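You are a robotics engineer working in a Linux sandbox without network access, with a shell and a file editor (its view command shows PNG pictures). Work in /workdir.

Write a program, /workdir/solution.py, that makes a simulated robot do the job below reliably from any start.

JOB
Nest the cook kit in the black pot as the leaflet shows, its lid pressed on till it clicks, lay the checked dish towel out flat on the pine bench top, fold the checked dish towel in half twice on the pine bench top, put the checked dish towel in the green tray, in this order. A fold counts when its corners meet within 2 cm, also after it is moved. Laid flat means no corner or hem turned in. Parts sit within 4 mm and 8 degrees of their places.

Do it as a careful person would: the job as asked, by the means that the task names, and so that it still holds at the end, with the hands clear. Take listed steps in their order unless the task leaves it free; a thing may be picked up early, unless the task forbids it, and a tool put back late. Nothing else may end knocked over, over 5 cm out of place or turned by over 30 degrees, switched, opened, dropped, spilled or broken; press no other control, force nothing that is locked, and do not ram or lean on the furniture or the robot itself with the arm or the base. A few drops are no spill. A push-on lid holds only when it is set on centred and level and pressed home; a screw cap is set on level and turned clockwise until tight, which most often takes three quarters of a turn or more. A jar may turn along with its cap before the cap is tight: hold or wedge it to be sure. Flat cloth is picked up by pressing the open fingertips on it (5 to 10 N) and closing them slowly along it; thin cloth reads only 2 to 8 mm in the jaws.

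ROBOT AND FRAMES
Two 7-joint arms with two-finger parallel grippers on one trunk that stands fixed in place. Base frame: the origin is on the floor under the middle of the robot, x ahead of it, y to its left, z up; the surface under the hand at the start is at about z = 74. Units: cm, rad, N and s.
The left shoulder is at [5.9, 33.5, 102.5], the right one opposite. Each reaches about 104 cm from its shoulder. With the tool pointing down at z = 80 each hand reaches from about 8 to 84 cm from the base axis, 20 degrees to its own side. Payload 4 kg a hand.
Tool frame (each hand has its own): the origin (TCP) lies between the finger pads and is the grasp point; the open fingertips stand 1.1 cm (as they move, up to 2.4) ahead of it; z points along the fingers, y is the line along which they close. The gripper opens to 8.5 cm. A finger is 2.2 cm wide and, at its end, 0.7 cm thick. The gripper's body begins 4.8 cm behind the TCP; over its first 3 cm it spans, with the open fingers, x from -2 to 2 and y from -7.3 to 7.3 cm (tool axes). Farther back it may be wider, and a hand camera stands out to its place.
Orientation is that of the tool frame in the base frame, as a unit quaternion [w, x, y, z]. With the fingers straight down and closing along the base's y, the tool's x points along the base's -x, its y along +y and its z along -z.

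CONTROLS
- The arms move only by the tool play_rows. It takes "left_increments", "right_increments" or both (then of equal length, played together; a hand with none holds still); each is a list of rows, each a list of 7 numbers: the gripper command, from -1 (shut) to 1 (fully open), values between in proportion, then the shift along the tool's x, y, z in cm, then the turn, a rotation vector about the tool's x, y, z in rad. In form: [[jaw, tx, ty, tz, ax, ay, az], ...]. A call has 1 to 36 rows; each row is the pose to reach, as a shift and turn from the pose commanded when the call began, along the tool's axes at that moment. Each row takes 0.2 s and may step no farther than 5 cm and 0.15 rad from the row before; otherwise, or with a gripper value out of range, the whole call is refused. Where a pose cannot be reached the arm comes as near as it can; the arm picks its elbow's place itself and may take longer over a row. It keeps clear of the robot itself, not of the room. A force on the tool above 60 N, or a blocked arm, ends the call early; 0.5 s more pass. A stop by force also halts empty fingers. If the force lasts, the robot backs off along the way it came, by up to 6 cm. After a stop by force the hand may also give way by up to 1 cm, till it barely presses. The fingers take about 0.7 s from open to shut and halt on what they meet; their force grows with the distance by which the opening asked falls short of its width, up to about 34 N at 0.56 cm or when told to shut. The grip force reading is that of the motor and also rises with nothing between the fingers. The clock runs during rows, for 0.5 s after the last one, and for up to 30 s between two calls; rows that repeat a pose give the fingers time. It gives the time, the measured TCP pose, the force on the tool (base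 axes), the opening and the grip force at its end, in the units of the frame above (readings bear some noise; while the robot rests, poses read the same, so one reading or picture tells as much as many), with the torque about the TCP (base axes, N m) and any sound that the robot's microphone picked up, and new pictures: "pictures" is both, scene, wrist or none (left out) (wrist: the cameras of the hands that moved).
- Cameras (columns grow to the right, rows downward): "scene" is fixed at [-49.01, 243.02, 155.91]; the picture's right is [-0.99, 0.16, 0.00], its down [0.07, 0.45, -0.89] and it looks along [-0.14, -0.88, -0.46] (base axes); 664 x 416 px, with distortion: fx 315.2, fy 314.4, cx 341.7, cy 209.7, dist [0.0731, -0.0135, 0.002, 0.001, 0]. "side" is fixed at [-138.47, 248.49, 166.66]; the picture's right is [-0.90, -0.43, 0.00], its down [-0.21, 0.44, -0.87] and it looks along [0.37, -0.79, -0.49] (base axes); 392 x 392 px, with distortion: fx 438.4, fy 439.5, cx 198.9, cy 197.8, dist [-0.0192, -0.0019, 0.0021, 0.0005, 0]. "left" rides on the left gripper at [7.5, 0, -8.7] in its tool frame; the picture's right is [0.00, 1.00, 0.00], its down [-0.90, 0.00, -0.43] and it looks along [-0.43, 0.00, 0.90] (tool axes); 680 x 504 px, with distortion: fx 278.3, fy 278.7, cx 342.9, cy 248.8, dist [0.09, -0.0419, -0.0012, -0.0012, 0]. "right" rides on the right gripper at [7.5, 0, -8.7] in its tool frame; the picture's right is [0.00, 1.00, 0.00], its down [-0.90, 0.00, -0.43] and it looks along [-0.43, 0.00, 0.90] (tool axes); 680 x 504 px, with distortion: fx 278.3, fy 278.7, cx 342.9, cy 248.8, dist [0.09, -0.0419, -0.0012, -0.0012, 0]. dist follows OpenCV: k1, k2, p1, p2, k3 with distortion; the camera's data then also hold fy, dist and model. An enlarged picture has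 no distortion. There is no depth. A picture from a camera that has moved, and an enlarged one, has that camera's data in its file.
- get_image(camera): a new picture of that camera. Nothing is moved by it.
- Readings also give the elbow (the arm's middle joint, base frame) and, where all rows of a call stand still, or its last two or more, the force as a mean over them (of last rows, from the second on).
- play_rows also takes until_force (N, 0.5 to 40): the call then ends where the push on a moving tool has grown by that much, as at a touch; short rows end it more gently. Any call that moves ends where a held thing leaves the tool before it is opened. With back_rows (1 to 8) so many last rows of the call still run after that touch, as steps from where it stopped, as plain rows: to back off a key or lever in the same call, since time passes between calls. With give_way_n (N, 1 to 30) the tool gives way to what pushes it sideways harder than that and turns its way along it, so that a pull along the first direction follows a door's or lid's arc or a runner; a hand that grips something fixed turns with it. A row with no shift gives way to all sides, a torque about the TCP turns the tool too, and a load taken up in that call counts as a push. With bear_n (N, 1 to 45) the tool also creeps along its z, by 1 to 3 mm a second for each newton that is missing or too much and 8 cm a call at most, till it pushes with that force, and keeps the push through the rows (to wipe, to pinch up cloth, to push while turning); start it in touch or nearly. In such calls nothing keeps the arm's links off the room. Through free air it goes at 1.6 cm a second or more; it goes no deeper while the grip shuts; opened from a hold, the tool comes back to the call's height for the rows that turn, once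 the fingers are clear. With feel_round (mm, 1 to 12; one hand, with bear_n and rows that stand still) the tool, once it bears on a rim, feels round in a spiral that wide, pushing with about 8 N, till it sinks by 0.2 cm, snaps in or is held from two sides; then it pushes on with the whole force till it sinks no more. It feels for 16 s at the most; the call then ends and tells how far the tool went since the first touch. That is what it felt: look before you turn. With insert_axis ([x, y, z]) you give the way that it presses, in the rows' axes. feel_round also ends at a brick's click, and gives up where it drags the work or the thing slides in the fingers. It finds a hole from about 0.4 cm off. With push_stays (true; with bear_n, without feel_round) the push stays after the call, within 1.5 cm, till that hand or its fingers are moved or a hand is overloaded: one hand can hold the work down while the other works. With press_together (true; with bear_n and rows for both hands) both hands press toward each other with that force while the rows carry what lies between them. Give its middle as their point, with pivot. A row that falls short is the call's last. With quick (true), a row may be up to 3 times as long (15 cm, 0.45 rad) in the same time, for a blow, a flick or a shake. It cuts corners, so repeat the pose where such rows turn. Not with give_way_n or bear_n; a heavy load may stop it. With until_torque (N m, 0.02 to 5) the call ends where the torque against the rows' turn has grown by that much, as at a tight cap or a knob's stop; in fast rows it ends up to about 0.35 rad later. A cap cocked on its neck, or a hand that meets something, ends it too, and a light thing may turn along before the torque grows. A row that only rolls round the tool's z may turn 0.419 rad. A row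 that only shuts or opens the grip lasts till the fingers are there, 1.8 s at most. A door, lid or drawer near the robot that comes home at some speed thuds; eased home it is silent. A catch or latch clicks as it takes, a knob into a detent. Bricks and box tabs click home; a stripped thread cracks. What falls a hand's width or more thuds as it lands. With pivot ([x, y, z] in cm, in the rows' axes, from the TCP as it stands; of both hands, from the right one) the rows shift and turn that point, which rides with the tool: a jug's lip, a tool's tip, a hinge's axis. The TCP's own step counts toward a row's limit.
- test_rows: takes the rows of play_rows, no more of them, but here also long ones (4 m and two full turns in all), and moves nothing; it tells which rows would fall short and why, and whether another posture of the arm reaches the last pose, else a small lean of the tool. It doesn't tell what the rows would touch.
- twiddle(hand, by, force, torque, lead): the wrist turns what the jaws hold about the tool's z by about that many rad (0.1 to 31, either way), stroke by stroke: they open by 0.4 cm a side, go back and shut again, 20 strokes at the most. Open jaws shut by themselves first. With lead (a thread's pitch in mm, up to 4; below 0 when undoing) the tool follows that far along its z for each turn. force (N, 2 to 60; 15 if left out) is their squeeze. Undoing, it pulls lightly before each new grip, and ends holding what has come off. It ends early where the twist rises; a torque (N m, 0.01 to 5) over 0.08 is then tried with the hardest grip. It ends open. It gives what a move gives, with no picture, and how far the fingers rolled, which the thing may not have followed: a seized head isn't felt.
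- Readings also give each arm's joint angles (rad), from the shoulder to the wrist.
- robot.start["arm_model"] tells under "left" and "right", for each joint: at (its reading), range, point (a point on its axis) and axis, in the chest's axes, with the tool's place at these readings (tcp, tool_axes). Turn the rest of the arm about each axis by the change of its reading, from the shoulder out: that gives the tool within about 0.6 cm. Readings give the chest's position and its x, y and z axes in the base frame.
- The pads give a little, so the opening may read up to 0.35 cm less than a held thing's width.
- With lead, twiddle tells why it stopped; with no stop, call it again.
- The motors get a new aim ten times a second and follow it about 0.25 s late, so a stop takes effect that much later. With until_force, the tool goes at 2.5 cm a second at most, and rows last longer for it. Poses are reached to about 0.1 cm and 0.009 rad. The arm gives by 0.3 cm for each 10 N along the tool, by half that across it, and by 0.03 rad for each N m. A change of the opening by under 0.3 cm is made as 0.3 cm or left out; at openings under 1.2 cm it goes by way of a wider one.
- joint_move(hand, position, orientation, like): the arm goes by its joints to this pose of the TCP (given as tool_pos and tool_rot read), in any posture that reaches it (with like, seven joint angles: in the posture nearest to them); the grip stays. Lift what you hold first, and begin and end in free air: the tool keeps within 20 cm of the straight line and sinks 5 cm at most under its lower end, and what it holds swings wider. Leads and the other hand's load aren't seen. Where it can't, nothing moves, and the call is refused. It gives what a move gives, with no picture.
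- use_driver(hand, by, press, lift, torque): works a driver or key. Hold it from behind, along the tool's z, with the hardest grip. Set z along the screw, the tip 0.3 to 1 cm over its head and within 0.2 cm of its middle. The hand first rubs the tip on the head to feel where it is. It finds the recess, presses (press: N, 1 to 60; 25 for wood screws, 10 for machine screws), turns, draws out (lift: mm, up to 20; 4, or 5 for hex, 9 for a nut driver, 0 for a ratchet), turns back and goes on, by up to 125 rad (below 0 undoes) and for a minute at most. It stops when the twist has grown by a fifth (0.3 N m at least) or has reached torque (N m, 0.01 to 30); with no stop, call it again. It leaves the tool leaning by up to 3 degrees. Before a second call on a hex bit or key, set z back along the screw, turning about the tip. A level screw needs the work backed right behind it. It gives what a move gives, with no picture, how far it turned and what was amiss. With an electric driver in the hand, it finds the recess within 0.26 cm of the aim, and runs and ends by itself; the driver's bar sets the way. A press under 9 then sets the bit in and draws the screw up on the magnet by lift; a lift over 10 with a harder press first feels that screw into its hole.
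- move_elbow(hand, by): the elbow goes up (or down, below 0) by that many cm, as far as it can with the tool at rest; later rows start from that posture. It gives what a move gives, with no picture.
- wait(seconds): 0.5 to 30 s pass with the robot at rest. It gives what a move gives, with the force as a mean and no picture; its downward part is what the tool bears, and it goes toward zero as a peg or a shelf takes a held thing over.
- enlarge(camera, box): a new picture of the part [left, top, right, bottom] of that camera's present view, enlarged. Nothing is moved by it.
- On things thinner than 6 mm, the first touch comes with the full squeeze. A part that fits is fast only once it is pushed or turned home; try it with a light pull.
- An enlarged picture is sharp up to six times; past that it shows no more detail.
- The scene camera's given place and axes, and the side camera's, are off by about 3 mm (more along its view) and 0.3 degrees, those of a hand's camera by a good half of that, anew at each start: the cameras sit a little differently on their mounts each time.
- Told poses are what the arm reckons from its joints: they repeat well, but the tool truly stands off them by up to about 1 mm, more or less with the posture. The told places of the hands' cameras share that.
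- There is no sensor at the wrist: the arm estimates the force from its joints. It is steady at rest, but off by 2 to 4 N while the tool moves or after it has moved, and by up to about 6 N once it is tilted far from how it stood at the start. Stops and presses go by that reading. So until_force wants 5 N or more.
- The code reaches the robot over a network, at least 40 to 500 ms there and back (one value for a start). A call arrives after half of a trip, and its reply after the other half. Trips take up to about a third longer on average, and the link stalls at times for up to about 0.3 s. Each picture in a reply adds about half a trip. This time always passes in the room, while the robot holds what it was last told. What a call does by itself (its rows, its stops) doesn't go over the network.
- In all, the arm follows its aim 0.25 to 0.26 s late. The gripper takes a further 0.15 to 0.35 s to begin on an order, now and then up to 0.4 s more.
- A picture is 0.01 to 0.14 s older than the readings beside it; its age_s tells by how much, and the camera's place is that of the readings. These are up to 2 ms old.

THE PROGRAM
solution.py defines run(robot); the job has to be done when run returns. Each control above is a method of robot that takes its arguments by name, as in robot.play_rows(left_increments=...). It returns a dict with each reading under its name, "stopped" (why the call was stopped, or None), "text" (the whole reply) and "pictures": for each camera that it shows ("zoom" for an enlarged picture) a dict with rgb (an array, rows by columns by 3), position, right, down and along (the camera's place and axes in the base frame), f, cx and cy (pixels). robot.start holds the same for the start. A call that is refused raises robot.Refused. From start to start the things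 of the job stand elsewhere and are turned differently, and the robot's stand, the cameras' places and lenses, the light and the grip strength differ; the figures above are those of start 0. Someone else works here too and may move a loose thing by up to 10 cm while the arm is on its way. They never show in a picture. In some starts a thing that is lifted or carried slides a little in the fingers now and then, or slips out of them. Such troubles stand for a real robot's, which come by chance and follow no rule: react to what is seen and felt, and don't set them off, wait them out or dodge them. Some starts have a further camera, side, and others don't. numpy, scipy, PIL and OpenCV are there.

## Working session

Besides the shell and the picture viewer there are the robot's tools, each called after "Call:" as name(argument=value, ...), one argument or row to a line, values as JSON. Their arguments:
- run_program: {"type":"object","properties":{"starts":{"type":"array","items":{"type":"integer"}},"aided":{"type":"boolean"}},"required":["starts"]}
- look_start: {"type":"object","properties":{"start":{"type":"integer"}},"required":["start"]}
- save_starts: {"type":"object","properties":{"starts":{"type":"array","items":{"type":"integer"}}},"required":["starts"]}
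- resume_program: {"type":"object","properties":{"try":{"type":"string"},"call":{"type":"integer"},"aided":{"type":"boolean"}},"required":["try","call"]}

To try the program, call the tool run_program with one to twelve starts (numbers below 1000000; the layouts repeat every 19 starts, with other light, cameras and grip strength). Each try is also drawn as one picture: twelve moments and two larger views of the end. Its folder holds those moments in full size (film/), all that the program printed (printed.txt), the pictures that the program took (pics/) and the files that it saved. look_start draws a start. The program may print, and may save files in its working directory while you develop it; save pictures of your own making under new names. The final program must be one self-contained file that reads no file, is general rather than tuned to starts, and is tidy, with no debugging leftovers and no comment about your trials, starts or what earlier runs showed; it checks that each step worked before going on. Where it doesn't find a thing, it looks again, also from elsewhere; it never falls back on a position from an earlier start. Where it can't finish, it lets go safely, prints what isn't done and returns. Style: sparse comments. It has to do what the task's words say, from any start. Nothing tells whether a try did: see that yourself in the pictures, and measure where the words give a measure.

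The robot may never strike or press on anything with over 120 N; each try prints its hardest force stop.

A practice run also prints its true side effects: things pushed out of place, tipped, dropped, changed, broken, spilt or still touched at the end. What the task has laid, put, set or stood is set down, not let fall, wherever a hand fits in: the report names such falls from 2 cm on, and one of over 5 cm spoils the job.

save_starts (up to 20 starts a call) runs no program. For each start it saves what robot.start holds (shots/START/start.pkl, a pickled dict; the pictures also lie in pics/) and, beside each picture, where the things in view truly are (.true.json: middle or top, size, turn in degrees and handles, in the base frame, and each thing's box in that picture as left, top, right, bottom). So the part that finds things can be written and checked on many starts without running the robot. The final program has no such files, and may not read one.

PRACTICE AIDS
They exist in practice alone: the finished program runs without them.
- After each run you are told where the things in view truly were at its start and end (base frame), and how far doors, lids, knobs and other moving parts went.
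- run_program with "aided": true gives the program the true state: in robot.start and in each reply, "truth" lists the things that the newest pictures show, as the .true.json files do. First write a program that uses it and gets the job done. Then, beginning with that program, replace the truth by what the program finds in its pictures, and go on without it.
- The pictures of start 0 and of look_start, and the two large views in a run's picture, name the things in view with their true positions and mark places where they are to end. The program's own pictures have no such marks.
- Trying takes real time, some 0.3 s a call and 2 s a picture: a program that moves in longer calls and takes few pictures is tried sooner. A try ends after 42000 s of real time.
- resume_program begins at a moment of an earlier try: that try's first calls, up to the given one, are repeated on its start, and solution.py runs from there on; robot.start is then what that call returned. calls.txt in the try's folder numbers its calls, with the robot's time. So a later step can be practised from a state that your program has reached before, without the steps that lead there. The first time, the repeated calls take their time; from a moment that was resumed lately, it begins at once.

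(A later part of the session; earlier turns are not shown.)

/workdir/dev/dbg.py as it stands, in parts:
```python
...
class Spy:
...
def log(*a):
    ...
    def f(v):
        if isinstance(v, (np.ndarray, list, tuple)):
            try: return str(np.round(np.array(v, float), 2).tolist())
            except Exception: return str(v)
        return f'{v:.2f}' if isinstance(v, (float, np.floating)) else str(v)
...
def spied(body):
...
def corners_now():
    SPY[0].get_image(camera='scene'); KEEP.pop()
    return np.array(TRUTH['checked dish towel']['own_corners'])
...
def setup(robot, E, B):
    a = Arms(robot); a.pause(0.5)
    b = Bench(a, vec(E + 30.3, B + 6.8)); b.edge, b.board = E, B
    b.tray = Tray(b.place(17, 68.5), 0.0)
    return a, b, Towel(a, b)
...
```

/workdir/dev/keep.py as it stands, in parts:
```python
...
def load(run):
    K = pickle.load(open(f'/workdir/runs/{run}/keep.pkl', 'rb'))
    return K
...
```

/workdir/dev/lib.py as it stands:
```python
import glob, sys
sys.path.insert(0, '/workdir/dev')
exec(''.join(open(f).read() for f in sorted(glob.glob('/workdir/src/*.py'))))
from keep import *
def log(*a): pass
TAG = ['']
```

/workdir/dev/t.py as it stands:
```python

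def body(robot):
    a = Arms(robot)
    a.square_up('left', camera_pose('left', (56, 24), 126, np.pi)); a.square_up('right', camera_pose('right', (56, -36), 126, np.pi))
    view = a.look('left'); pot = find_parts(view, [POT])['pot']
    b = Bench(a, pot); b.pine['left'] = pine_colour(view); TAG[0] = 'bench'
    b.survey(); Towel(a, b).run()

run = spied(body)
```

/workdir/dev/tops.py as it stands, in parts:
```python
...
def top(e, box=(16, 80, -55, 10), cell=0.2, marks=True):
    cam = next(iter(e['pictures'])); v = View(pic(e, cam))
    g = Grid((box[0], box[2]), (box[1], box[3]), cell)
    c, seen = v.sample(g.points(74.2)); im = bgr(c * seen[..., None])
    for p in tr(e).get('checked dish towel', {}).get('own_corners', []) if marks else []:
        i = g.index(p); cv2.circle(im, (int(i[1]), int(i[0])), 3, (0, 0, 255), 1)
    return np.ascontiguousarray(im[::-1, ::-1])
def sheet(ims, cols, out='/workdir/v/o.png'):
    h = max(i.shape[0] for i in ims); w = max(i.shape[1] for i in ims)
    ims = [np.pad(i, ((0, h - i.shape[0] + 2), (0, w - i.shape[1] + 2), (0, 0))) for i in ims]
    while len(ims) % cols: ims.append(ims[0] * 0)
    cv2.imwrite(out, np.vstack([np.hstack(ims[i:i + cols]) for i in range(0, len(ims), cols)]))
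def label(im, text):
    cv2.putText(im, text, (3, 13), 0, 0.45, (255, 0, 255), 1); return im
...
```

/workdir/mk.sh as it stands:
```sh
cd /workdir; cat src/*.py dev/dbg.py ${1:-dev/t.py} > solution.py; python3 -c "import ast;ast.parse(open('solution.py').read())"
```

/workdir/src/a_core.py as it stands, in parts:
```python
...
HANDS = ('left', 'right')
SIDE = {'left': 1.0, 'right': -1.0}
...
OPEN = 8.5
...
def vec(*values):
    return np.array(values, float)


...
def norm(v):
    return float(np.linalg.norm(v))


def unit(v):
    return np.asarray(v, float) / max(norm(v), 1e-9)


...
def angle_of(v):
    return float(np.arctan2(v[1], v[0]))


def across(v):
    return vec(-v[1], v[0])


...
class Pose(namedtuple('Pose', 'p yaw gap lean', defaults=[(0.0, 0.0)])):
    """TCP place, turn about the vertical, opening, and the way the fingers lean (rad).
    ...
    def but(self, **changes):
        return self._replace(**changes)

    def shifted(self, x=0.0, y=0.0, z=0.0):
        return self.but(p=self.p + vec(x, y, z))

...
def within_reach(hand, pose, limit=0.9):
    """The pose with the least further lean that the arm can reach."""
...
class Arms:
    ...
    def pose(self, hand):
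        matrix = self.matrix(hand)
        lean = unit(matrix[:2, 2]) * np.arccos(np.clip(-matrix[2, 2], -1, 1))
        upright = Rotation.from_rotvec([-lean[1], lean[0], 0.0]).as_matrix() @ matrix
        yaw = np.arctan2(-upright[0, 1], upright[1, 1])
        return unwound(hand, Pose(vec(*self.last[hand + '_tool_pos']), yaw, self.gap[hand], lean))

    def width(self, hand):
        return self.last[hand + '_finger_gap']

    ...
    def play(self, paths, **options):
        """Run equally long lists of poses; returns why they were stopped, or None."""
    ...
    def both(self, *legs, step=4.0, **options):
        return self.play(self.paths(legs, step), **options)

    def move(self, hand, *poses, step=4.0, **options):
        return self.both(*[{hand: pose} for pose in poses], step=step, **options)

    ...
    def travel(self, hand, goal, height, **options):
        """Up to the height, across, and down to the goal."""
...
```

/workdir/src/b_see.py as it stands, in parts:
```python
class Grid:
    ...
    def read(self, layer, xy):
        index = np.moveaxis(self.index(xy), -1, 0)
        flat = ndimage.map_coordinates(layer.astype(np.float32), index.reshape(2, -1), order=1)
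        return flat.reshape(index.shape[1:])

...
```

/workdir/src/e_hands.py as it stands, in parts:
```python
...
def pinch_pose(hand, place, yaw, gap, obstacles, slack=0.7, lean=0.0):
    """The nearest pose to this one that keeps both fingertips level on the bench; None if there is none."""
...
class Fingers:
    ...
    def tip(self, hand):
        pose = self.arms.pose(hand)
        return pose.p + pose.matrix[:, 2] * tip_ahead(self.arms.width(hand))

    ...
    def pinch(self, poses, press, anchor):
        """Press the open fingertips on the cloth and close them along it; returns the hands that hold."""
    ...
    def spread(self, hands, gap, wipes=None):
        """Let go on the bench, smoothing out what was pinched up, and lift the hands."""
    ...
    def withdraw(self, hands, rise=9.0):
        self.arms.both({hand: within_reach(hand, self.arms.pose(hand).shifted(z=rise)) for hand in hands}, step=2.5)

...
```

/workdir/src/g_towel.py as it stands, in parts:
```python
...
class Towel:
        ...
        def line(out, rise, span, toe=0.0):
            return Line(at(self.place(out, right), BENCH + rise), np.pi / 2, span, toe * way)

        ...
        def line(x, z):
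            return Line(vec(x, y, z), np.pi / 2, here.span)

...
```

```bash
cd /workdir && cut -d']' -f2- runs/046_start101/log.txt | cut -c1-200
```

```text
 turned [[45.8, -39.4, 74.1], [22.2, -25.4, 74.1], [21.6, -25.3, 74.7], [45.0, -38.7, 74.3]] [40.35, -21.89, 74.21]
 RESULT 39.89 [[21.5, -25.2, 0.7], [22.1, -25.3, 0.1]] [45.4, 46.2]
 RESULT 39.32 [[21.2, -25.1, 0.7], [21.8, -25.2, 0.1]] [45.8, 46.6]
 RESULT 38.67 [[21.0, -24.9, 0.7], [21.6, -25.1, 0.1]] [46.1, 47.0]
 RESULT 38.09 [[20.8, -24.8, 0.7], [21.4, -25.0, 0.1]] [46.3, 47.3]
 RESULT 37.49 [[20.5, -24.7, 0.7], [21.1, -24.8, 0.1]] [46.6, 47.5]
 RESULT 36.91 [[20.1, -24.5, 0.7], [20.7, -24.7, 0.1]] [46.8, 47.8]
 RESULT 36.28 [[19.7, -24.3, 0.7], [20.3, -24.5, -0.1]] [47.0, 48.0]
 RESULT 35.71 [[19.1, -24.2, 0.6], [19.8, -24.3, -0.3]] [47.2, 48.2]
 RESULT 35.13 [[18.5, -24.1, 0.2], [19.6, -24.2, -1.1]] [47.4, 48.3]
 RESULT 34.45 [[18.0, -24.0, -1.0], [19.3, -24.2, -1.9]] [47.5, 48.5]
 RESULT 33.95 [[17.8, -24.0, -1.5], [19.6, -24.0, -2.6]] [47.5, 48.5]
 RESULT 33.29 [[17.4, -24.0, -2.2], [19.2, -24.1, -3.2]] [47.5, 48.5]
 RESULT 32.66 [[17.7, -24.1, -3.6], [19.9, -24.0, -4.1]] [47.4, 48.4]
 RESULT 32.08 [[18.0, -24.1, -4.7], [19.9, -24.2, -4.8]] [47.2, 48.2]
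 RESULT 31.51 [[18.5, -24.2, -5.7], [20.2, -24.2, -5.5]] [47.1, 48.0]
 RESULT 30.89 [[18.7, -24.8, -6.9], [20.6, -24.7, -6.4]] [46.7, 47.7]
 RESULT 30.30 [[19.7, -31.1, -8.7], [21.1, -30.5, -8.2]] [46.3, 47.2]
 RESULT 29.68 [[20.2, -31.7, -9.2], [21.5, -31.0, -8.7]] [45.9, 46.9]
    !! right hand out of reach, approached as far as the arm can: row 12 (row 12: the arm would meet the other arm; short by 0.5 cm and 0.0 rad)
```

```bash
cd /workdir && python3 - <<'E'
exec(open('/workdir/dev/tops.py').read().split("if __name__")[0])
K=load('045_start101')
a=bgr(pic(K[5]))[190:330,270:680]; b=bgr(pic(K[6]))[200:340,0:410]
sheet([cv2.resize(x,None,fx=3,fy=3,interpolation=cv2.INTER_CUBIC) for x in (a,b)],1)
E
```

```text
(no output)
```

View /workdir/v/o.png

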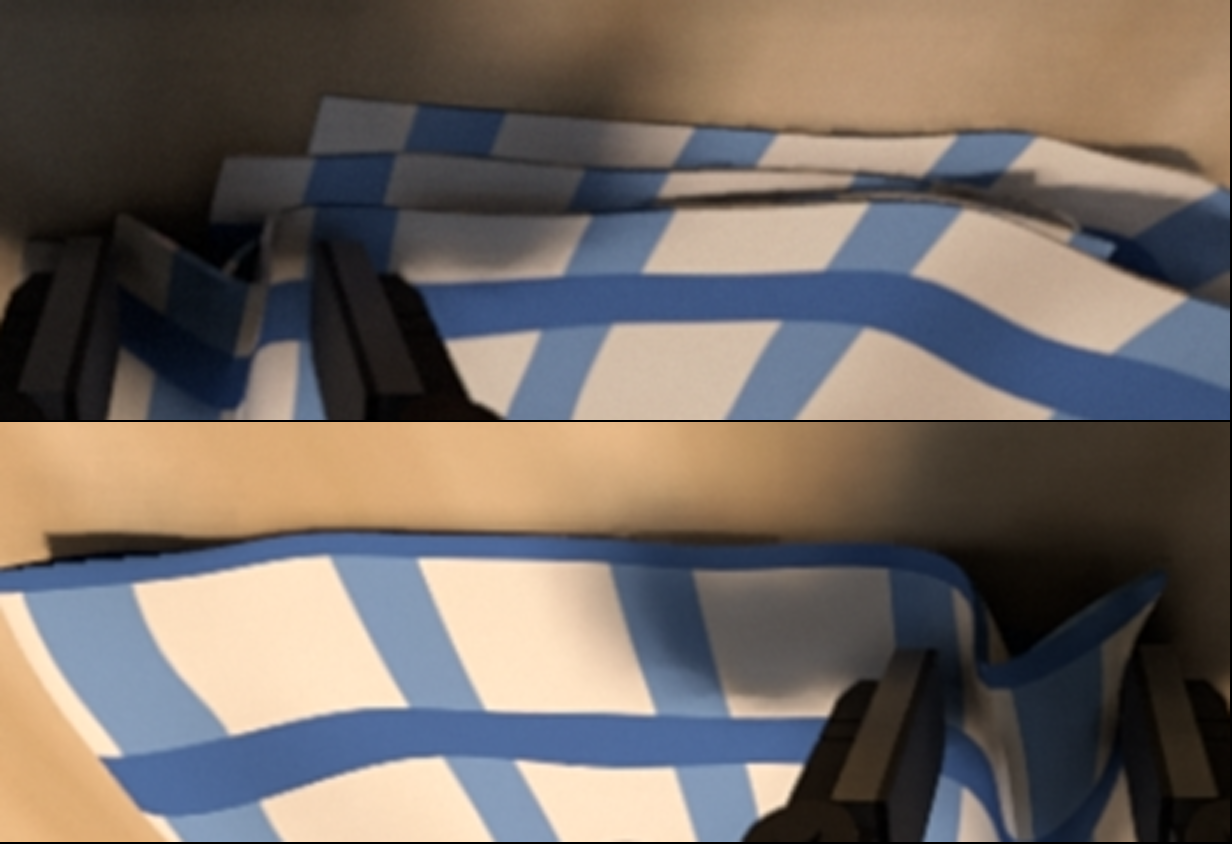

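```bash
cd /workdir && python3 - <<'E'
exec(open('/workdir/dev/tops.py').read().split("if __name__")[0])
ims=[]
for R,i in (('041',6),('042',6),('044',4),('045',4)):
    K=load(R+'_start101'); box=(20,58,-28,6); cell=0.06
    im=top(K[i],box,cell)
    for x in range(20,58,2):
        r=int((box[1]-x)/cell); cv2.line(im,(0,r),(8,r),(0,0,0),1); cv2.putText(im,str(x),(10,r+4),0,0.35,(0,0,0),1)
    ims.append(label(im,R))
sheet(ims,2)
E
```

```text
(no output)
```

View /workdir/v/o.png

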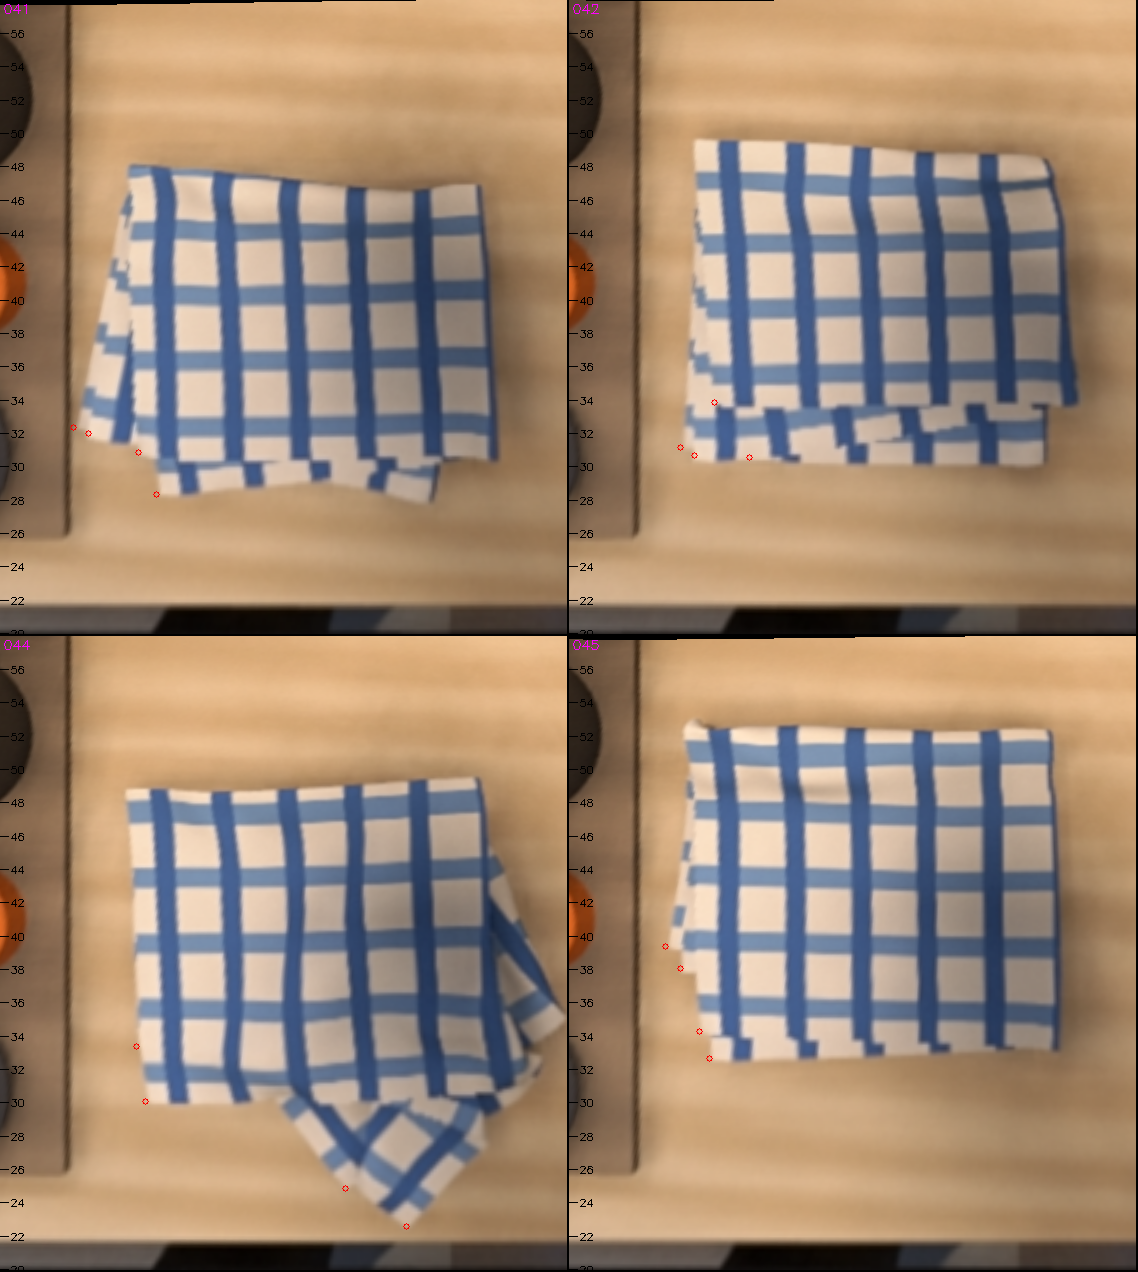

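```bash
cd /workdir && ls runs | head -30 | tr '\n' ' '; ls runs/012_*; grep -n "^def " dev/xlib.py; for r in runs/00[5-9]_* runs/01[0-6]_*; do echo "== $r $(wc -l < $r/printed.txt) $(grep -a -i -c fold $r/printed.txt $r/log.txt 2>/dev/null | tr '\n' ' ')"; done
```

```text
002_start0 003_start0 004_start0 004_start10 004_start4 005_start0 006_start0 007_start0 008_start0 009_start0 010_start0 011_start0 012_start0 013_start0 014_start0 015_start0 016_start0 017_start0 018_start0 019_start0 020_start0 021_start1 021_start10 021_start11 021_start13 021_start14 021_start15 021_start17 021_start18 021_start2 calls.txt
film
film.png
keep.pkl
pics
printed.txt
solution.py
8:def down(yaw=0.0, pitch=0.0, roll=0.0):
11:def quat_mat(q):
14:def tip_ahead(gap):
81:def pinch(b, h, xy, yaw, g0=3.5, pictures=None):
89:def unit(v):
92:def near_yaw(yaw, ref):
95:def yaw_of(R):
98:def tilt(R, u, a):
102:def chain(b, h, keys, ns):
108:def pinch2(b, xys, yaws, g0=4.5, Rs=None, **kw):
116:def turn_to(b, goals, **kw):
130:def squeeze(b, hs, g0, g1, shift, bear, n=7, hold=2, **kw):
139:def land(b, goals, g0):
147:def drag(b, h, xy, d, R, force=3):
155:def tighten(b, hs, bear=7):
== runs/005_start0 9 runs/005_start0/printed.txt:0 
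== runs/006_start0 4 runs/006_start0/printed.txt:0 
== runs/007_start0 3 runs/007_start0/printed.txt:0 
== runs/008_start0 11 runs/008_start0/printed.txt:0 
== runs/009_start0 46 runs/009_start0/printed.txt:0 
== runs/010_start0 11 runs/010_start0/printed.txt:0 
== runs/011_start0 9 runs/011_start0/printed.txt:0 
== runs/012_start0 10 runs/012_start0/printed.txt:0 
== runs/013_start0 13 runs/013_start0/printed.txt:0 
== runs/014_start0 8 runs/014_start0/printed.txt:0 
== runs/015_start0 14 runs/015_start0/printed.txt:0 
== runs/016_start0 13 runs/016_start0/printed.txt:0 
```

```bash
cd /workdir && for r in 012 013 014 015 016; do echo "== $r"; cut -c1-170 runs/${r}_start0/printed.txt | tail -8; sed -n '/^def run/,$p' runs/${r}_start0/solution.py | head -24 | cut -c1-170; done
```

```text
== 012
dragged t 159.0 [33.95, -7.56, 76.58] F [0.4, -0.5, 3.6] gap 0.0 26.1 stop: None []
drag1 towel [[29.2, -36.5, 74.4], [30.6, -5.5, 75.0], [27.8, -3.2, 74.2], [28.3, -38.8, 74.1]] 0.46 76.7
bear t 163.9 [29.49, -7.49, 76.7] F [0.6, -0.6, 4.1] gap 0.0 25.4 stop: None []
dragged t 165.9 [26.59, -7.07, 76.71] F [3.4, -0.7, 2.4] gap 0.0 25.7 stop: None []
drag2 towel [[29.3, -36.0, 74.4], [27.3, -4.2, 74.9], [24.1, -3.1, 74.1], [28.6, -38.4, 74.1]] 0.46 76.6
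 t 178.9 [32.99, -36.97, 76.64] F [-1.5, -1.3, 6.3] gap 0.2 33.6 stop: None []
lift towel [[28.8, -36.8, 74.9], [27.2, -4.7, 74.8], [24.1, -3.6, 74.1], [28.2, -38.5, 74.1]] 0.41 85.5
 t 180.2 [32.95, -34.97, 86.43] F [-0.2, -2.0, -1.4] gap 0.2 33.8 stop: None []
def run(robot):
    b = Bot(robot)
    b.pic('left')
    C = b.towel()
    drag(b, 'left', (34, -10), (0, 2.5), down(), 4)
    b.pic('left'); b.towel('drag1')
    drag(b, 'left', (29.5, -7.5), (-3, 0.5), down(), 4)
    b.pic('left'); b.towel('drag2')
    turn_to(b, {'right': (A(36, -36, 88), -1.57, 4.5)})
    land(b, {'right': (A(33, -37), down(-1.57))}, 4.5)
    squeeze(b, ['right'], 4.5, 0, {'right': A(0, 0, 0)}, 7, pictures='wrist'); b.say('right')
    b.go('right', b.p('right') + A(0, 2, 10), pictures='wrist'); b.towel('lift'); b.say('right')
    b.go('left', A(36, -12, 84), tilt(down(1.57), A(0, -1), 0.0)) if 0 else None
    b.save()
== 013
 t 186.5 [39.56, -36.0, 76.62] F [-0.7, -2.0, 7.0] gap 0.32 33.5 stop: None []
lift towel [[35.3, -38.5, 75.3], [31.4, -6.7, 75.2], [29.2, -5.8, 74.2], [35.9, -40.5, 74.1]] 0.37 82.8
 t 189.3 [39.41, -36.0, 83.26] F [0.5, -1.8, -1.8] gap 0.32 33.8 stop: None []
down towel [[33.2, -39.2, 74.3], [31.2, -6.9, 75.2], [29.1, -6.1, 74.2], [34.8, -41.0, 74.1]] 0.4 77.9
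 t 213.3 [35.22, -16.09, 76.62] F [0.7, 0.6, 7.0] gap 0.32 6.5 stop: None []
lift towel [[32.3, -37.1, 74.3], [32.2, -7.9, 76.9], [28.8, -6.3, 74.6], [34.6, -40.6, 74.1]] 0.33 82.2
 t 215.4 [35.07, -16.0, 83.23] F [1.4, -1.0, -0.2] gap 0.23 4.2 stop: None []
down towel [[32.2, -37.3, 74.3], [33.3, -7.6, 75.2], [28.5, -6.1, 74.4], [34.7, -40.7, 74.1]] 0.36 78.2
def run(robot):
    b = Bot(robot)
    b.pic('left')
    C = b.towel()
    turn_to(b, {'left': (A(36, -10, 88), 1.57, 4.5), 'right': (A(36, -36, 88), -1.57, 4.5)})
    for h, xy, g0, yaw in (('left', A(40.5, -8.5), 4.5, 1.57), ('right', A(39.5, -36), 6, -1.57), ('left', A(35, -16), 3.5, 1.57)):
        land(b, {h: (xy, down(yaw))}, g0)
        squeeze(b, [h], g0, 0, {h: A(0, 0, 0)}, 7, pictures='wrist'); b.say(h)
        p = b.p(h)
        b.go(h, p + A(0, 0, 7)); b.jaws(h, [0, 0], pictures='wrist'); b.towel('lift'); b.say(h)
        b.go(h, p + A(0, 0, 0.3)); b.jaws(h, [0] * 4, bear_n=6)
        squeeze(b, [h], 0.8, g0, {h: A(0, 0, 0)}, 6, n=5, hold=1)
        b.go(h, p + A(0, 5 if h == 'left' else -5, 12), pictures='wrist'); b.towel('down')
    b.save()
== 014
 towel [[71.5, -38.9, 74.3], [70.0, -5.6, 75.1], [28.5, -5.7, 74.8], [28.3, -40.4, 74.1]] 0.93 76.0
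   grip 144.1 [(0.23, 33.3), (0.23, 33.6)]
up towel [[53.7, -40.0, 78.4], [50.8, -5.7, 78.3], [47.6, -5.5, 78.1], [49.5, -40.7, 78.1]] 0.09 99.8
 t 146.8 [49.11, -7.61, 100.5] F [1.3, 0.1, 0.8] gap 0.23 33.8 stop: None []
 t 146.8 [50.0, -38.69, 100.72] F [-0.4, -3.4, -1.4] gap 0.23 33.3 stop: None []
hang towel [[33.2, -39.8, 78.5], [30.2, -5.5, 78.6], [27.8, -5.5, 78.5], [29.8, -40.5, 78.3]] 0.09 100.0
laid towel [[35.4, -40.9, 74.8], [35.3, -5.3, 74.1], [35.1, -5.0, 74.8], [34.9, -40.6, 74.7]] 0.49 76.2
free towel [[35.4, -40.8, 74.8], [35.2, -5.3, 74.1], [35.1, -5.0, 74.9], [34.8, -40.6, 74.7]] 0.5 75.7
def run(robot):
    b = Bot(robot)
    b.pic('right')
    C = b.towel()
    g0 = 4.5
    pl = (C[1] + C[2])[:2] / 2 + A(0, -2.3); pr = (C[0] + C[3])[:2] / 2 + A(0, 1.4)
    yl, yr = 1.57, -1.57
    turn_to(b, {'left': (A(*pl, 90), yl, g0), 'right': (A(*pr, 90), yr, g0)})
    land(b, {'left': (pl, down(yl)), 'right': (pr, down(yr))}, g0)
    squeeze(b, HANDS, g0, 0, {'left': A(0, 0, 0), 'right': A(0, 0, 0)}, 7, pictures='wrist'); tighten(b, HANDS)
    L, R = pl[1] + 0.3, pr[1] - 0.3
    b.go2((A(pl[0], L, 101),), (A(pr[0], R, 101),), step=2.5, pictures='wrist'); b.towel('up'); b.say('left'); b.say('right')
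    b.go2((A(30, L, 101),), (A(30, R, 101),), step=2.5)
    b.last = robot.wait(seconds=1.0); b.pic('left'); b.towel('hang')
    b.zoom('scene', [90, 80, 240, 200])
    b.go2((A(31, L, 98),), (A(31, R, 98),), step=1.5)
    b.go2((A(52, L, 78.5),), (A(52, R, 78.5),), step=2)
    b.go2((A(55, L, 77),), (A(55, R, 77),), step=1.5, pictures='wrist'); b.towel('laid')
    b.jaws('both', [2.0])
    b.go2((A(58, L, 77.2),), (A(58, R, 77.2),), step=1)
    b.go2((A(58, L, 88),), (A(58, R, 88),), pictures='wrist'); b.towel('free')
    b.save()
== 015
!! 193.2 left hand out of reach, approached as far as the arm can: row 8 (row 8: the arm would meet the other arm; short by 1.6 cm and 0.0 rad)
up towel [[36.2, -23.2, 77.0], [36.0, -22.5, 76.6], [35.4, -20.9, 77.1], [36.3, -24.6, 77.1]] 0.06 95.6
 t 193.2 [36.82, -22.92, 94.03] F [3.1, 0.3, 1.9] gap 0.4 34.3 stop: None []
 t 193.2 [53.5, -22.85, 95.53] F [-4.8, -0.6, -2.9] gap 0.43 5.3 stop: None []
!! 198.7 left hand out of reach, approached as far as the arm can: row 3 (row 3: the arm would meet the other arm; short by 1.6 cm and 0.0 rad)
hang towel [[35.8, -27.8, 78.4], [35.4, -27.3, 77.9], [35.1, -25.8, 78.4], [35.5, -28.9, 78.6]] 0.06 96.1
laid towel [[34.8, -22.8, 74.9], [34.5, -22.4, 74.1], [34.0, -20.8, 74.1], [34.6, -22.8, 75.1]] 0.23 77.6
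free towel [[34.8, -23.0, 74.9], [34.6, -22.6, 74.1], [34.1, -20.9, 74.1], [34.7, -23.0, 75.1]] 0.26 76.1
def run(robot):
    b = Bot(robot)
    b.pic('right')
    C = b.towel()
    g0 = 6.5
    ym = C[:, 1].mean()
    pl = A(C[:, 0].mean() + 2.0, ym); pr = A(53.5, ym)
    yl, yr = 0.0, -np.pi
    turn_to(b, {'left': (A(40, -3, 92), yl, g0), 'right': (A(pr[0], -30, 92), yr, g0)})
    turn_to(b, {'left': (A(*pl, 88), yl, g0), 'right': (A(*pr, 88), yr, g0)}, pictures='wrist')
    land(b, {'left': (pl, down(yl)), 'right': (pr, down(yr))}, g0)
    squeeze(b, HANDS, g0, 0, {'left': A(0, 0, 0), 'right': A(0, 0, 0)}, 7, n=9, pictures='wrist'); tighten(b, HANDS)
    L, R = pl[0] - 0.3, pr[0] + 0.3
    b.go2((A(L, ym, 96),), (A(R, ym, 96),), step=2.5, pictures='wrist'); b.towel('up'); b.say('left'); b.say('right')
    y0 = -29
    b.go2((A(L, y0, 96),), (A(R, y0, 96),), step=2.5)
    b.last = robot.wait(seconds=1.0); b.pic('left'); b.towel('hang')
    b.zoom('scene', [90, 80, 240, 200])
    b.go2((A(L, y0 + 1, 93),), (A(R, y0 + 1, 93),), step=1.5)
    b.go2((A(L, y0 + 18, 78.5),), (A(R, y0 + 18, 78.5),), step=2)
    b.go2((A(L, y0 + 21, 77),), (A(R, y0 + 21, 77),), step=1.5, pictures='wrist'); b.towel('laid')
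    b.jaws('both', [2.0])
    b.go2((A(L, y0 + 21, 90),), (A(R, y0 + 21, 90),), pictures='wrist'); b.towel('free')
    b.save()
== 016
   grip 230.7 [(0.65, 13.2)]
pinched towel [[35.1, -21.0, 75.1], [34.7, -20.7, 74.3], [34.3, -19.2, 74.1], [35.2, -20.2, 75.1]] 0.22 77.4
up towel [[37.0, -23.1, 83.1], [36.4, -22.4, 83.4], [36.2, -21.4, 82.7], [37.2, -22.7, 84.3]] 0.1 98.5
 t 235.4 [45.0, -19.95, 98.01] F [-2.0, -0.7, -0.4] gap 0.65 12.1 stop: None []
hang towel [[32.6, -68.8, 83.2], [31.8, -68.1, 83.5], [31.6, -67.0, 82.7], [32.6, -68.3, 84.4]] 0.1 98.5
laid towel [[30.2, -61.8, 75.9], [29.6, -61.4, 75.0], [29.2, -61.4, 74.5], [29.8, -60.6, 75.4]] 0.22 78.0
free towel [[30.2, -62.0, 75.9], [29.5, -61.5, 75.0], [29.2, -61.4, 74.5], [29.7, -60.7, 75.5]] 0.24 77.7
free towel [[30.2, -62.0, 75.9], [29.5, -61.5, 75.0], [29.2, -61.4, 74.5], [29.7, -60.7, 75.5]] 0.24 77.7
def run(robot):
    b = Bot(robot)
    C = b.towel()
    g0 = 6.0
    pr = A(45, -9.6)
    yr = -np.pi
    turn_to(b, {'left': (A(36, 14, 100), 0.0, g0), 'right': (A(53, -8, 92), yr, g0)})
    turn_to(b, {'right': (A(*pr, 84), yr, g0)}, pictures='wrist')
    land(b, {'right': (pr, down(yr))}, g0)
    squeeze(b, ['right'], g0, 0, {'right': A(0, 0, 0)}, 7, n=9, pictures='wrist'); tighten(b, ['right']); b.towel('pinched')
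    b.go('right', A(45, -16, 86), step=2)
    b.go('right', A(45, -20, 98), step=2.5, pictures='wrist'); b.towel('up'); b.say('right')
    b.pic('left')
    b.zoom('scene', [110, 100, 230, 190])
    b.go('right', A(40, -65, 98), step=3)
    b.last = robot.wait(seconds=1.0); b.pic('right'); b.towel('hang')
    b.go('right', A(40, -65, 91), step=1.5)
    b.go('right', A(40, -53, 79.5), step=2)
    b.go('right', A(40, -50, 77.5), step=1.5, pictures='wrist'); b.towel('laid')
    b.jaws('right', [2.0, 3.0])
    b.go('right', A(40, -50, 92), pictures='wrist'); b.towel('free')
    b.go('right', A(36, -56, 100), gap=8.5, pictures='wrist'); b.towel('free')
    b.save()
```

```bash
cd /workdir && cat > dev/t_e3.py <<'E'

def restore(a, f):
    C = corners_now()[:, :2]; L, R = (C[1] + C[2]) / 2, (C[0] + C[3]) / 2
    places = {'left': L + vec(10.5, -2.5), 'right': R + vec(10.5, 2.5)}
    poses = {h: pinch_pose(h, p, SIDE[h] * np.pi / 2, 8.4, [], 0.0, -0.15) for h, p in places.items()}
    a.both(*[{h: within_reach(h, p.shifted(z=r)) for h, p in poses.items()} for r in (9, 2)])
    a.both({h: p.shifted(z=0.3) for h, p in poses.items()}, step=0.7, until_force=10)
    a.play({h: [a.pose(h).but(gap=8.4)] * 5 for h in HANDS}, bear_n=3)
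    goal = {'left': vec(29.3, -22 + 18.2), 'right': vec(29.3, -22 - 18.2)}
    a.both({h: a.pose(h).shifted(*(goal[h] - c)) for h, c in zip(HANDS, (L, R))}, step=1.0, bear_n=3)
    f.withdraw(HANDS)

def trial(a, f, gap, offset, inset, far, lean, press):
    C0 = corners_now()[:, :2]; v = unit(C0[2] + C0[1] - C0[3] - C0[0]); u = -across(v); mid = C0.mean(0) + offset * v
    ridge = angle_of(u)
    poses = {'left': pinch_pose('left', mid + inset * u, ridge, gap, [], 0.0, lean), 'right': pinch_pose('right', mid + (21.8 - far) * u, ridge + np.pi, gap, [], 0.0, lean)}
    a.move('right', within_reach('right', poses['right'].shifted(z=8))); a.move('left', within_reach('left', poses['left'].shifted(z=8)))
    f.pinch(poses, press, (0, 0)); w = [a.width(h) for h in HANDS]
    a.both({h: a.pose(h).shifted(z=10) for h in HANDS}, step=1.5)
    C = corners_now()[:, :2] - f.tip('left')[:2]; U, V = C @ u, C @ v; U0, V0 = (C0 - mid) @ u, (C0 - mid) @ v
    log('RESULT', (gap, offset, inset, far, lean, press), 'w', w, 'pre %.1f %.1f len %.1f' % (V0[2] - V0[1], V0[3] - V0[0], V0[2] - V0[3]),
        'outer mis %.1f skew %.1f' % (V[2] + V[3], U[2] - U[3]), 'inner mis %.1f skew %.1f' % (V[1] + V[0], U[1] - U[0]), 'in-out %.1f' % ((V[1] - V[0]) - (V[2] - V[3])))
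    a.both({h: a.pose(h).shifted(z=-9.8) for h in HANDS}, step=1.5)
    f.spread(HANDS, 8.0); restore(a, f)

def body(robot):
    a, b, t = setup(robot, 21.75, 2.0); t.layers = 2; f = t.fingers
    a.travel('right', Pose(vec(50, -36, 95), np.pi, OPEN), 95); a.travel('left', Pose(vec(35, -8, 95), 0.5, OPEN), 95)
    for config in CONFIGS:
        trial(a, f, *config)

CONFIGS = [(6.5, 0, 2.0, 3.3, 0.0, 7), (6.5, 0, 2.0, 3.3, 0.1, 7), (7.5, 0, 2.0, 3.3, 0.0, 7), (8.3, 0, 2.0, 3.3, 0.0, 7), (6.5, 0.5, 2.0, 3.3, 0.0, 7), (6.5, -0.5, 2.0, 3.3, 0.0, 7),
           (6.5, 0, 3.1, 3.1, 0.0, 7), (5.5, 0, 2.0, 3.3, 0.0, 7), (7.5, 1.6, 2.0, 3.3, 0.0, 7), (7.5, -1.6, 2.0, 3.3, 0.0, 7), (6.5, 0, 2.0, 3.3, 0.0, 7)]
run = spied(body)
E
sh mk.sh dev/t_e3.py
```

```text
(no output)
```

Call:
resume_program(
  try="038_start101",
  call=109,
  aided=true,
)

```text
start 101: the program ran to its end; ended at 883 s after 270 calls; force stops 4, the hardest at 65 N; side effects: camp tray was pushed out of place; picture: runs/047_start101/film.png
truly, at the start (base frame, cm): windscreen ring middle [52.2, 21.5, 77.7], turned -166.0 degrees; brass dish middle [29.2, 27.1, 75.9], turned 143.0 degrees; purple can stove middle [41.5, 24.5, 77.2], turned -90.0 degrees; orange flame cover middle [41.3, 7.5, 76.7], turned -90.0 degrees; white fuel measure middle [40.5, 16.2, 75.7], turned -90.0 degrees; billy lid middle [31.3, 10.0, 76.3], turned -90.0 degrees; checked dish towel middle [52.2, -15.7, 76.6], its own corners [[53.8, -29.5, 74.1], [48.5, -17.6, 74.1], [58.5, -6.3, 74.1], [48.2, -20.0, 77.8]], 16% lying open; pine bench top top [61.5, -20.5, 74.0], turned 90.0 degrees; camp tray top [43.7, -54.5, 74.4], turned -82.0 degrees; black billy pot middle [52.3, 8.8, 78.8],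 turned -90.0 degrees; cook kit board middle [42.5, 16.0, 75.0], turned -90.0 degrees
truly, at the end (base frame, cm): windscreen ring middle [52.2, 21.5, 77.7], turned -166.0 degrees; brass dish middle [29.2, 27.1, 75.9], turned 143.0 degrees; purple can stove middle [41.5, 24.5, 77.2], turned -90.0 degrees; orange flame cover middle [41.3, 7.5, 76.7], turned -90.0 degrees; white fuel measure middle [40.5, 16.2, 75.7], turned -90.0 degrees; billy lid middle [31.3, 10.0, 76.3], turned -90.0 degrees; checked dish towel middle [37.7, -21.0, 75.9], its own corners [[27.2, -15.7, 75.4], [30.3, -16.2, 74.1], [31.2, -12.3, 76.4], [29.7, -20.5, 74.1]], 15% lying open; pine bench top top [61.5, -20.5, 74.0], turned 90.0 degrees; camp tray top [39.0, -66.6, 74.4], turned -90.0 degrees; black billy pot middle [52.3, 8.8, 78.8], turned -90.0 degrees; cook kit board middle [42.5, 16.0, 75.0], turned -90.0 degrees; green tray middle [39.0, -66.6, 75.5], turned -90.0 degrees; green camp t-shirt middle [71.1, -56.0, 77.5], its own corners (two of the hem, then the upper outer ends) [[79.2, -56.4, 74.2], [71.6, -58.3, 74.1], [69.5, -46.1, 74.1], [77.2, -63.3, 74.3]], the middle of its top edge [62.0, -50.7, 74.2], 17% lying open
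```

```bash
cd /workdir && cut -d']' -f2- runs/047_start101/log.txt | cut -c1-200
```

```text
   pinched l 0.48/4 r 0.36/28
   pinched l 0.36/28 r 0.36/28
 RESULT [6.5, 0.0, 2.0, 3.3, 0.0, 7.0] w [0.36, 0.36] pre 0.6 1.0 len 35.2 outer mis -0.7 skew -1.1 inner mis -3.2 skew -1.4 in-out 1.9
    !! stopped in row 12 (left hand): the force on the tool passed its limit at 64 N (the readings are from after the stop) (hand on the other arm); the commanded pose is now th
   pinched l 0.84/28 r 0.36/28
   pinched l 0.88/28 r 0.36/27
   pinched l 0.88/27 r 0.36/28
   pinched l 0.88/28 r 0.36/28
 RESULT [6.5, 0.0, 2.0, 3.3, 0.1, 7.0] w [0.88, 0.36] pre 0.9 2.0 len 18.5 outer mis -0.1 skew -0.7 inner mis -0.5 skew 1.0 in-out -1.9
    !! stopped in row 12 (right hand): the arm was blocked (hand on the other arm); the commanded pose is now the measured one
    !! left hand out of reach, approached as far as the arm can: row 1 (row 1: the arm would meet the other arm; short by 0.3 cm and 0.017 rad)
    !! stopped in row 12 (left hand): the arm was blocked (hand on the other arm); the commanded pose is now the measured one
   pinched l 1.04/27 r 1.12/28
   pinched l 0.96/28 r 1.08/28
   pinched l 0.96/27 r 1.04/27
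   pinched l 0.96/28 r 0.96/25
 RESULT [7.5, 0.0, 2.0, 3.3, 0.0, 7.0] w [0.88, 0.92] pre 3.3 -1.2 len 10.6 outer mis 1.7 skew -1.8 inner mis 0.1 skew 1.5 in-out -1.3
    !! right hand out of reach, approached as far as the arm can: row 12 (row 12: the arm would meet the other arm; short by 0.7 cm and 0.14 rad)
    !! stopped in row 13 (right hand): the arm was blocked (hand on the other arm); the commanded pose is now the measured one
    !! stopped in row 11 (left hand): the force on the tool passed its limit at 65 N (the readings are from after the stop) (hand on the other arm); the commanded pose is now th
   pinched l 1.04/19 r 0.96/22
   pinched l 0.88/28 r 0.84/24
   pinched l 0.88/28 r 0.84/27
   pinched l 0.88/26 r 0.84/28
 RESULT [8.3, 0.0, 2.0, 3.3, 0.0, 7.0] w [0.84, 0.84] pre 1.2 -0.7 len 7.4 outer mis -0.2 skew -2.2 inner mis -1.1 skew 0.3 in-out -0.5
    !! right hand out of reach, approached as far as the arm can: row 14 (row 14: the arm would meet the other arm; short by 0.4 cm and 0.087 rad)
    !! stopped in row 14 (right hand): the force on the tool passed its limit at 64 N (the readings are from after the stop) (hand on the other arm); the commanded pose is now t
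    !! stopped in row 1 (left hand): the arm was blocked (hand on the other arm); the commanded pose is now the measured one
    !! stopped in row 11 (left hand): the arm was blocked (hand on the other arm); the commanded pose is now the measured one
   pinched l 1.00/27 r 0.52/4
   pinched l 1.00/26 r 0.32/28
   pinched l 1.00/27 r 0.32/28
   pinched l 1.00/27 r 0.32/28
 RESULT [6.5, 0.5, 2.0, 3.3, 0.0, 7.0] w [1.0, 0.32] pre 2.0 -0.6 len 7.9 outer mis 0.4 skew -0.8 inner mis 0.0 skew 1.8 in-out -1.4
    !! left hand out of reach, approached as far as the arm can: row 9 (row 9: the arm would meet the other arm; short by 0.5 cm and 0.07 rad)
    !! right hand out of reach, approached as far as the arm can: row 9 (row 9: the arm would meet the other arm; short by 0.3 cm and 0.07 rad)
    !! stopped in row 1 (left hand): the arm was blocked (hand on the other arm); the commanded pose is now the measured one
   pinched l 1.20/27 r 0.88/24
   pinched l 1.20/27 r 0.88/28
   pinched l 1.20/26 r 0.92/28
   pinched l 1.20/22 r 0.96/24
 RESULT [6.5, -0.5, 2.0, 3.3, 0.0, 7.0] w [1.2, 0.96] pre 4.9 -1.3 len 9.2 outer mis 1.0 skew -0.2 inner mis -0.9 skew 2.1 in-out -1.5
    !! left hand out of reach, approached as far as the arm can: row 12 (row 12: the arm would meet the other arm; short by 0.4 cm and 0.07 rad)
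    !! right hand out of reach, approached as far as the arm can: row 12 (row 12: the arm would meet the other arm; short by 0.4 cm and 0.07 rad)
    !! stopped in row 13 (left hand): the arm was blocked (hand on the other arm); the commanded pose is now the measured one
   pinched l 1.28/25 r 0.36/29
   pinched l 1.20/26 r 0.36/28
   pinched l 1.20/28 r 0.36/28
   pinched l 1.20/26 r 0.36/28
 RESULT [6.5, 0.0, 3.1, 3.1, 0.0, 7.0] w [1.16, 0.36] pre 3.1 -1.5 len 8.5 outer mis 1.7 skew -0.7 inner mis 0.5 skew 2.3 in-out -1.7
    !! stopped in row 12 (left hand): the arm was blocked (hand on the other arm); the commanded pose is now the measured one
   pinched l 1.16/27 r 0.20/26
   pinched l 1.12/28 r 0.20/26
   pinched l 1.08/28 r 0.20/26
   pinched l 1.08/28 r 0.20/26
 RESULT [5.5, 0.0, 2.0, 3.3, 0.0, 7.0] w [1.08, 0.2] pre 3.0 -2.1 len 8.2 outer mis 0.4 skew -1.7 inner mis -0.4 skew 2.0 in-out -2.1
    !! stopped in row 18 (left hand): the force on the tool passed its limit at 60 N (the readings are from after the stop) (hand on the other arm); the commanded pose is now th
    !! stopped in row 10 (right hand): the arm was blocked (hand on the other arm); the commanded pose is now the measured one
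   pinched l 1.04/26 r 0.80/5
   pinched l 1.08/26 r 0.48/8
   pinched l 1.08/26 r 0.36/28
   pinched l 1.08/25 r 0.36/28
 RESULT [7.5, 1.6, 2.0, 3.3, 0.0, 7.0] w [1.12, 0.36] pre 3.4 -3.1 len 10.0 outer mis 1.7 skew -2.9 inner mis -1.7 skew 2.1 in-out -0.2
    !! stopped in row 12 (left hand): the arm was blocked (hand on the other arm); the commanded pose is now the measured one
   pinched l 0.88/25 r 0.76/19
   pinched l 0.88/28 r 0.72/19
   pinched l 0.88/28 r 0.72/19
   pinched l 0.88/28 r 0.36/21
 RESULT [7.5, -1.6, 2.0, 3.3, 0.0, 7.0] w [0.88, 0.36] pre 3.3 -0.8 len 6.1 outer mis -0.3 skew -2.5 inner mis -0.9 skew 2.7 in-out -2.8
    !! right hand out of reach, approached as far as the arm can: row 12 (row 12: the arm would meet the other arm; short by 0.3 cm and 0.052 rad)
    !! stopped in row 13 (left hand): the arm was blocked (hand on the other arm); the commanded pose is now the measured one
   pinched l 1.04/26 r 0.44/22
   pinched l 1.00/28 r 0.44/22
   pinched l 1.00/26 r 0.44/22
   pinched l 1.00/27 r 0.44/23
 RESULT [6.5, 0.0, 2.0, 3.3, 0.0, 7.0] w [1.0, 0.44] pre 3.7 -2.9 len 8.3 outer mis 0.8 skew -3.4 inner mis -1.0 skew 2.8 in-out -2.8
    !! left hand out of reach, approached as far as the arm can: row 13 (row 13: the arm would meet the other arm; short by 0.3 cm and 0.07 rad)
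    !! right hand out of reach, approached as far as the arm can: row 13 (row 13: the arm would meet the other arm; short by 0.7 cm and 0.122 rad)
```

```bash
cd /workdir && python3 - <<'E'
s=open('dev/t_e3.py').read()
s=s.replace("""    a.both(*[{h: within_reach(h, p.shifted(z=r)) for h, p in poses.items()} for r in (9, 2)])
""","""    a.both({h: within_reach(h, a.pose(h).but(p=p.p + vec(0, 3 * SIDE[h], 9))) for h, p in poses.items()})
    a.both(*[{h: within_reach(h, p.shifted(y=y * SIDE[h], z=r)) for h, p in poses.items()} for y, r in ((3, 9), (0, 2))])
""")
s=s.replace("""    a.move('right', within_reach('right', poses['right'].shifted(z=8))); a.move('left', within_reach('left', poses['left'].shifted(z=8)))
""","""    if norm(C0[2] - C0[3]) < 32: log('short', C0); return restore(a, f)
    a.both(*[{h: within_reach(h, p.shifted(y=y * SIDE[h], z=8)) for h, p in poses.items()} for y in (16, 0)])
""")
s=s.replace("""    C = corners_now()[:, :2]; L, R""","""    C = corners_now()[:, :2]; log('  after', C[2, 1] - C[3, 1]); L, R""")
open('dev/t_e3.py','w').write(s)
E
sh mk.sh dev/t_e3.py
```

```text
(no output)
```

Call:
resume_program(
  try="038_start101",
  call=109,
  aided=true,
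)

```text
start 101: the program ran to its end; ended at 682 s after 190 calls; force stops 0; side effects: camp tray was pushed out of place; picture: runs/048_start101/film.png
truly, at the start (base frame, cm): windscreen ring middle [52.2, 21.5, 77.7], turned -166.0 degrees; brass dish middle [29.2, 27.1, 75.9], turned 143.0 degrees; purple can stove middle [41.5, 24.5, 77.2], turned -90.0 degrees; orange flame cover middle [41.3, 7.5, 76.7], turned -90.0 degrees; white fuel measure middle [40.5, 16.2, 75.7], turned -90.0 degrees; billy lid middle [31.3, 10.0, 76.3], turned -90.0 degrees; checked dish towel middle [52.2, -15.7, 76.6], its own corners [[53.8, -29.5, 74.1], [48.5, -17.6, 74.1], [58.5, -6.3, 74.1], [48.2, -20.0, 77.8]], 16% lying open; pine bench top top [61.5, -20.5, 74.0], turned 90.0 degrees; camp tray top [43.7, -54.5, 74.4], turned -82.0 degrees; black billy pot middle [52.3, 8.8, 78.8], turned -90.0 degrees; cook kit board middle [42.5, 16.0, 75.0], turned -90.0 degrees
truly, at the end (base frame, cm): windscreen ring middle [52.2, 21.5, 77.7], turned -166.0 degrees; brass dish middle [29.2, 27.1, 75.9], turned 143.0 degrees; purple can stove middle [41.5, 24.5, 77.2], turned -90.0 degrees; orange flame cover middle [41.3, 7.5, 76.7], turned -90.0 degrees; white fuel measure middle [40.5, 16.2, 75.7], turned -90.0 degrees; billy lid middle [31.3, 10.0, 76.3], turned -90.0 degrees; checked dish towel middle [38.4, -22.2, 75.0], its own corners [[25.8, -29.5, 74.1], [27.9, -13.6, 74.1], [29.7, -13.3, 75.1], [29.5, -30.0, 74.3]], 28% lying open; pine bench top top [61.5, -20.5, 74.0], turned 90.0 degrees; camp tray top [39.0, -66.6, 74.4], turned -90.0 degrees; black billy pot middle [52.3, 8.8, 78.8], turned -90.0 degrees; cook kit board middle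 [42.5, 16.0, 75.0], turned -90.0 degrees; green tray middle [39.0, -66.6, 75.5], turned -90.0 degrees; green camp t-shirt middle [71.1, -56.0, 77.5], its own corners (two of the hem, then the upper outer ends) [[79.2, -56.4, 74.2], [71.6, -58.3, 74.1], [69.5, -46.1, 74.1], [77.2, -63.3, 74.3]], the middle of its top edge [62.0, -50.7, 74.2], 17% lying open; spacer sleeve middle [47.5, -4.5, 44.8], turned -90.0 degrees; vane boom middle [43.5, 10.5, 42.8], turned -90.0 degrees
```

```bash
cd /workdir && cut -d']' -f2- runs/048_start101/log.txt | grep -v pinched | cut -c1-150 | head -40
```

```text
 RESULT [6.5, 0.0, 2.0, 3.3, 0.0, 7.0] w [0.4, 0.32] pre 0.6 1.0 len 35.2 outer mis -0.4 skew -0.5 inner mis -1.9 skew -0.2 in-out 0.7
   after 22.50
 RESULT [6.5, 0.0, 2.0, 3.3, 0.1, 7.0] w [0.4, 0.96] pre 0.2 0.9 len 34.4 outer mis -0.9 skew -1.0 inner mis -2.4 skew -0.9 in-out 0.9
   after 19.00
 short [[29.3, -40.2], [27.7, -13.3], [27.4, -13.0], [29.2, -39.0]]
   after 26.00
 short [[29.9, -37.1], [29.5, -3.7], [29.2, -3.3], [29.6, -35.1]]
   after 31.80
 RESULT [6.5, 0.5, 2.0, 3.3, 0.0, 7.0] w [0.24, 0.32] pre 1.0 1.6 len 34.7 outer mis -3.3 skew 0.6 inner mis -5.2 skew 0.6 in-out -0.0
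   after 18.20
 short [[29.5, -34.9], [27.4, -6.2], [31.3, -3.7], [33.4, -34.0]]
   after 30.30
 RESULT [6.5, 0.0, 3.1, 3.1, 0.0, 7.0] w [0.36, 0.16] pre 1.5 -0.0 len 35.4 outer mis -0.8 skew -3.5 inner mis -1.9 skew -0.9 in-out 0.2
   after 19.30
 RESULT [5.5, 0.0, 2.0, 3.3, 0.0, 7.0] w [0.96, 0.36] pre -0.3 0.6 len 33.7 outer mis 0.2 skew -1.1 inner mis -0.7 skew 1.3 in-out 0.4
   after 17.00
    !! stopped in row 3 (right hand): the held thing left the tool; the commanded pose is now the measured one
 RESULT [7.5, 1.6, 2.0, 3.3, 0.0, 7.0] w [0.36, 0.36] pre 0.3 -0.2 len 35.0 outer mis -2.8 skew 0.8 inner mis -2.5 skew 3.3 in-out 0.2
   after 21.40
    !! stopped in row 3 (right hand): the held thing left the tool; the commanded pose is now the measured one
 RESULT [7.5, -1.6, 2.0, 3.3, 0.0, 7.0] w [0.4, 0.48] pre 0.4 -0.4 len 35.2 outer mis 3.5 skew 0.1 inner mis 3.5 skew 2.0 in-out -0.3
   after 16.70
 short [[25.8, -29.5], [27.9, -13.6], [29.7, -13.3], [29.5, -30.0]]
   after 16.70
```

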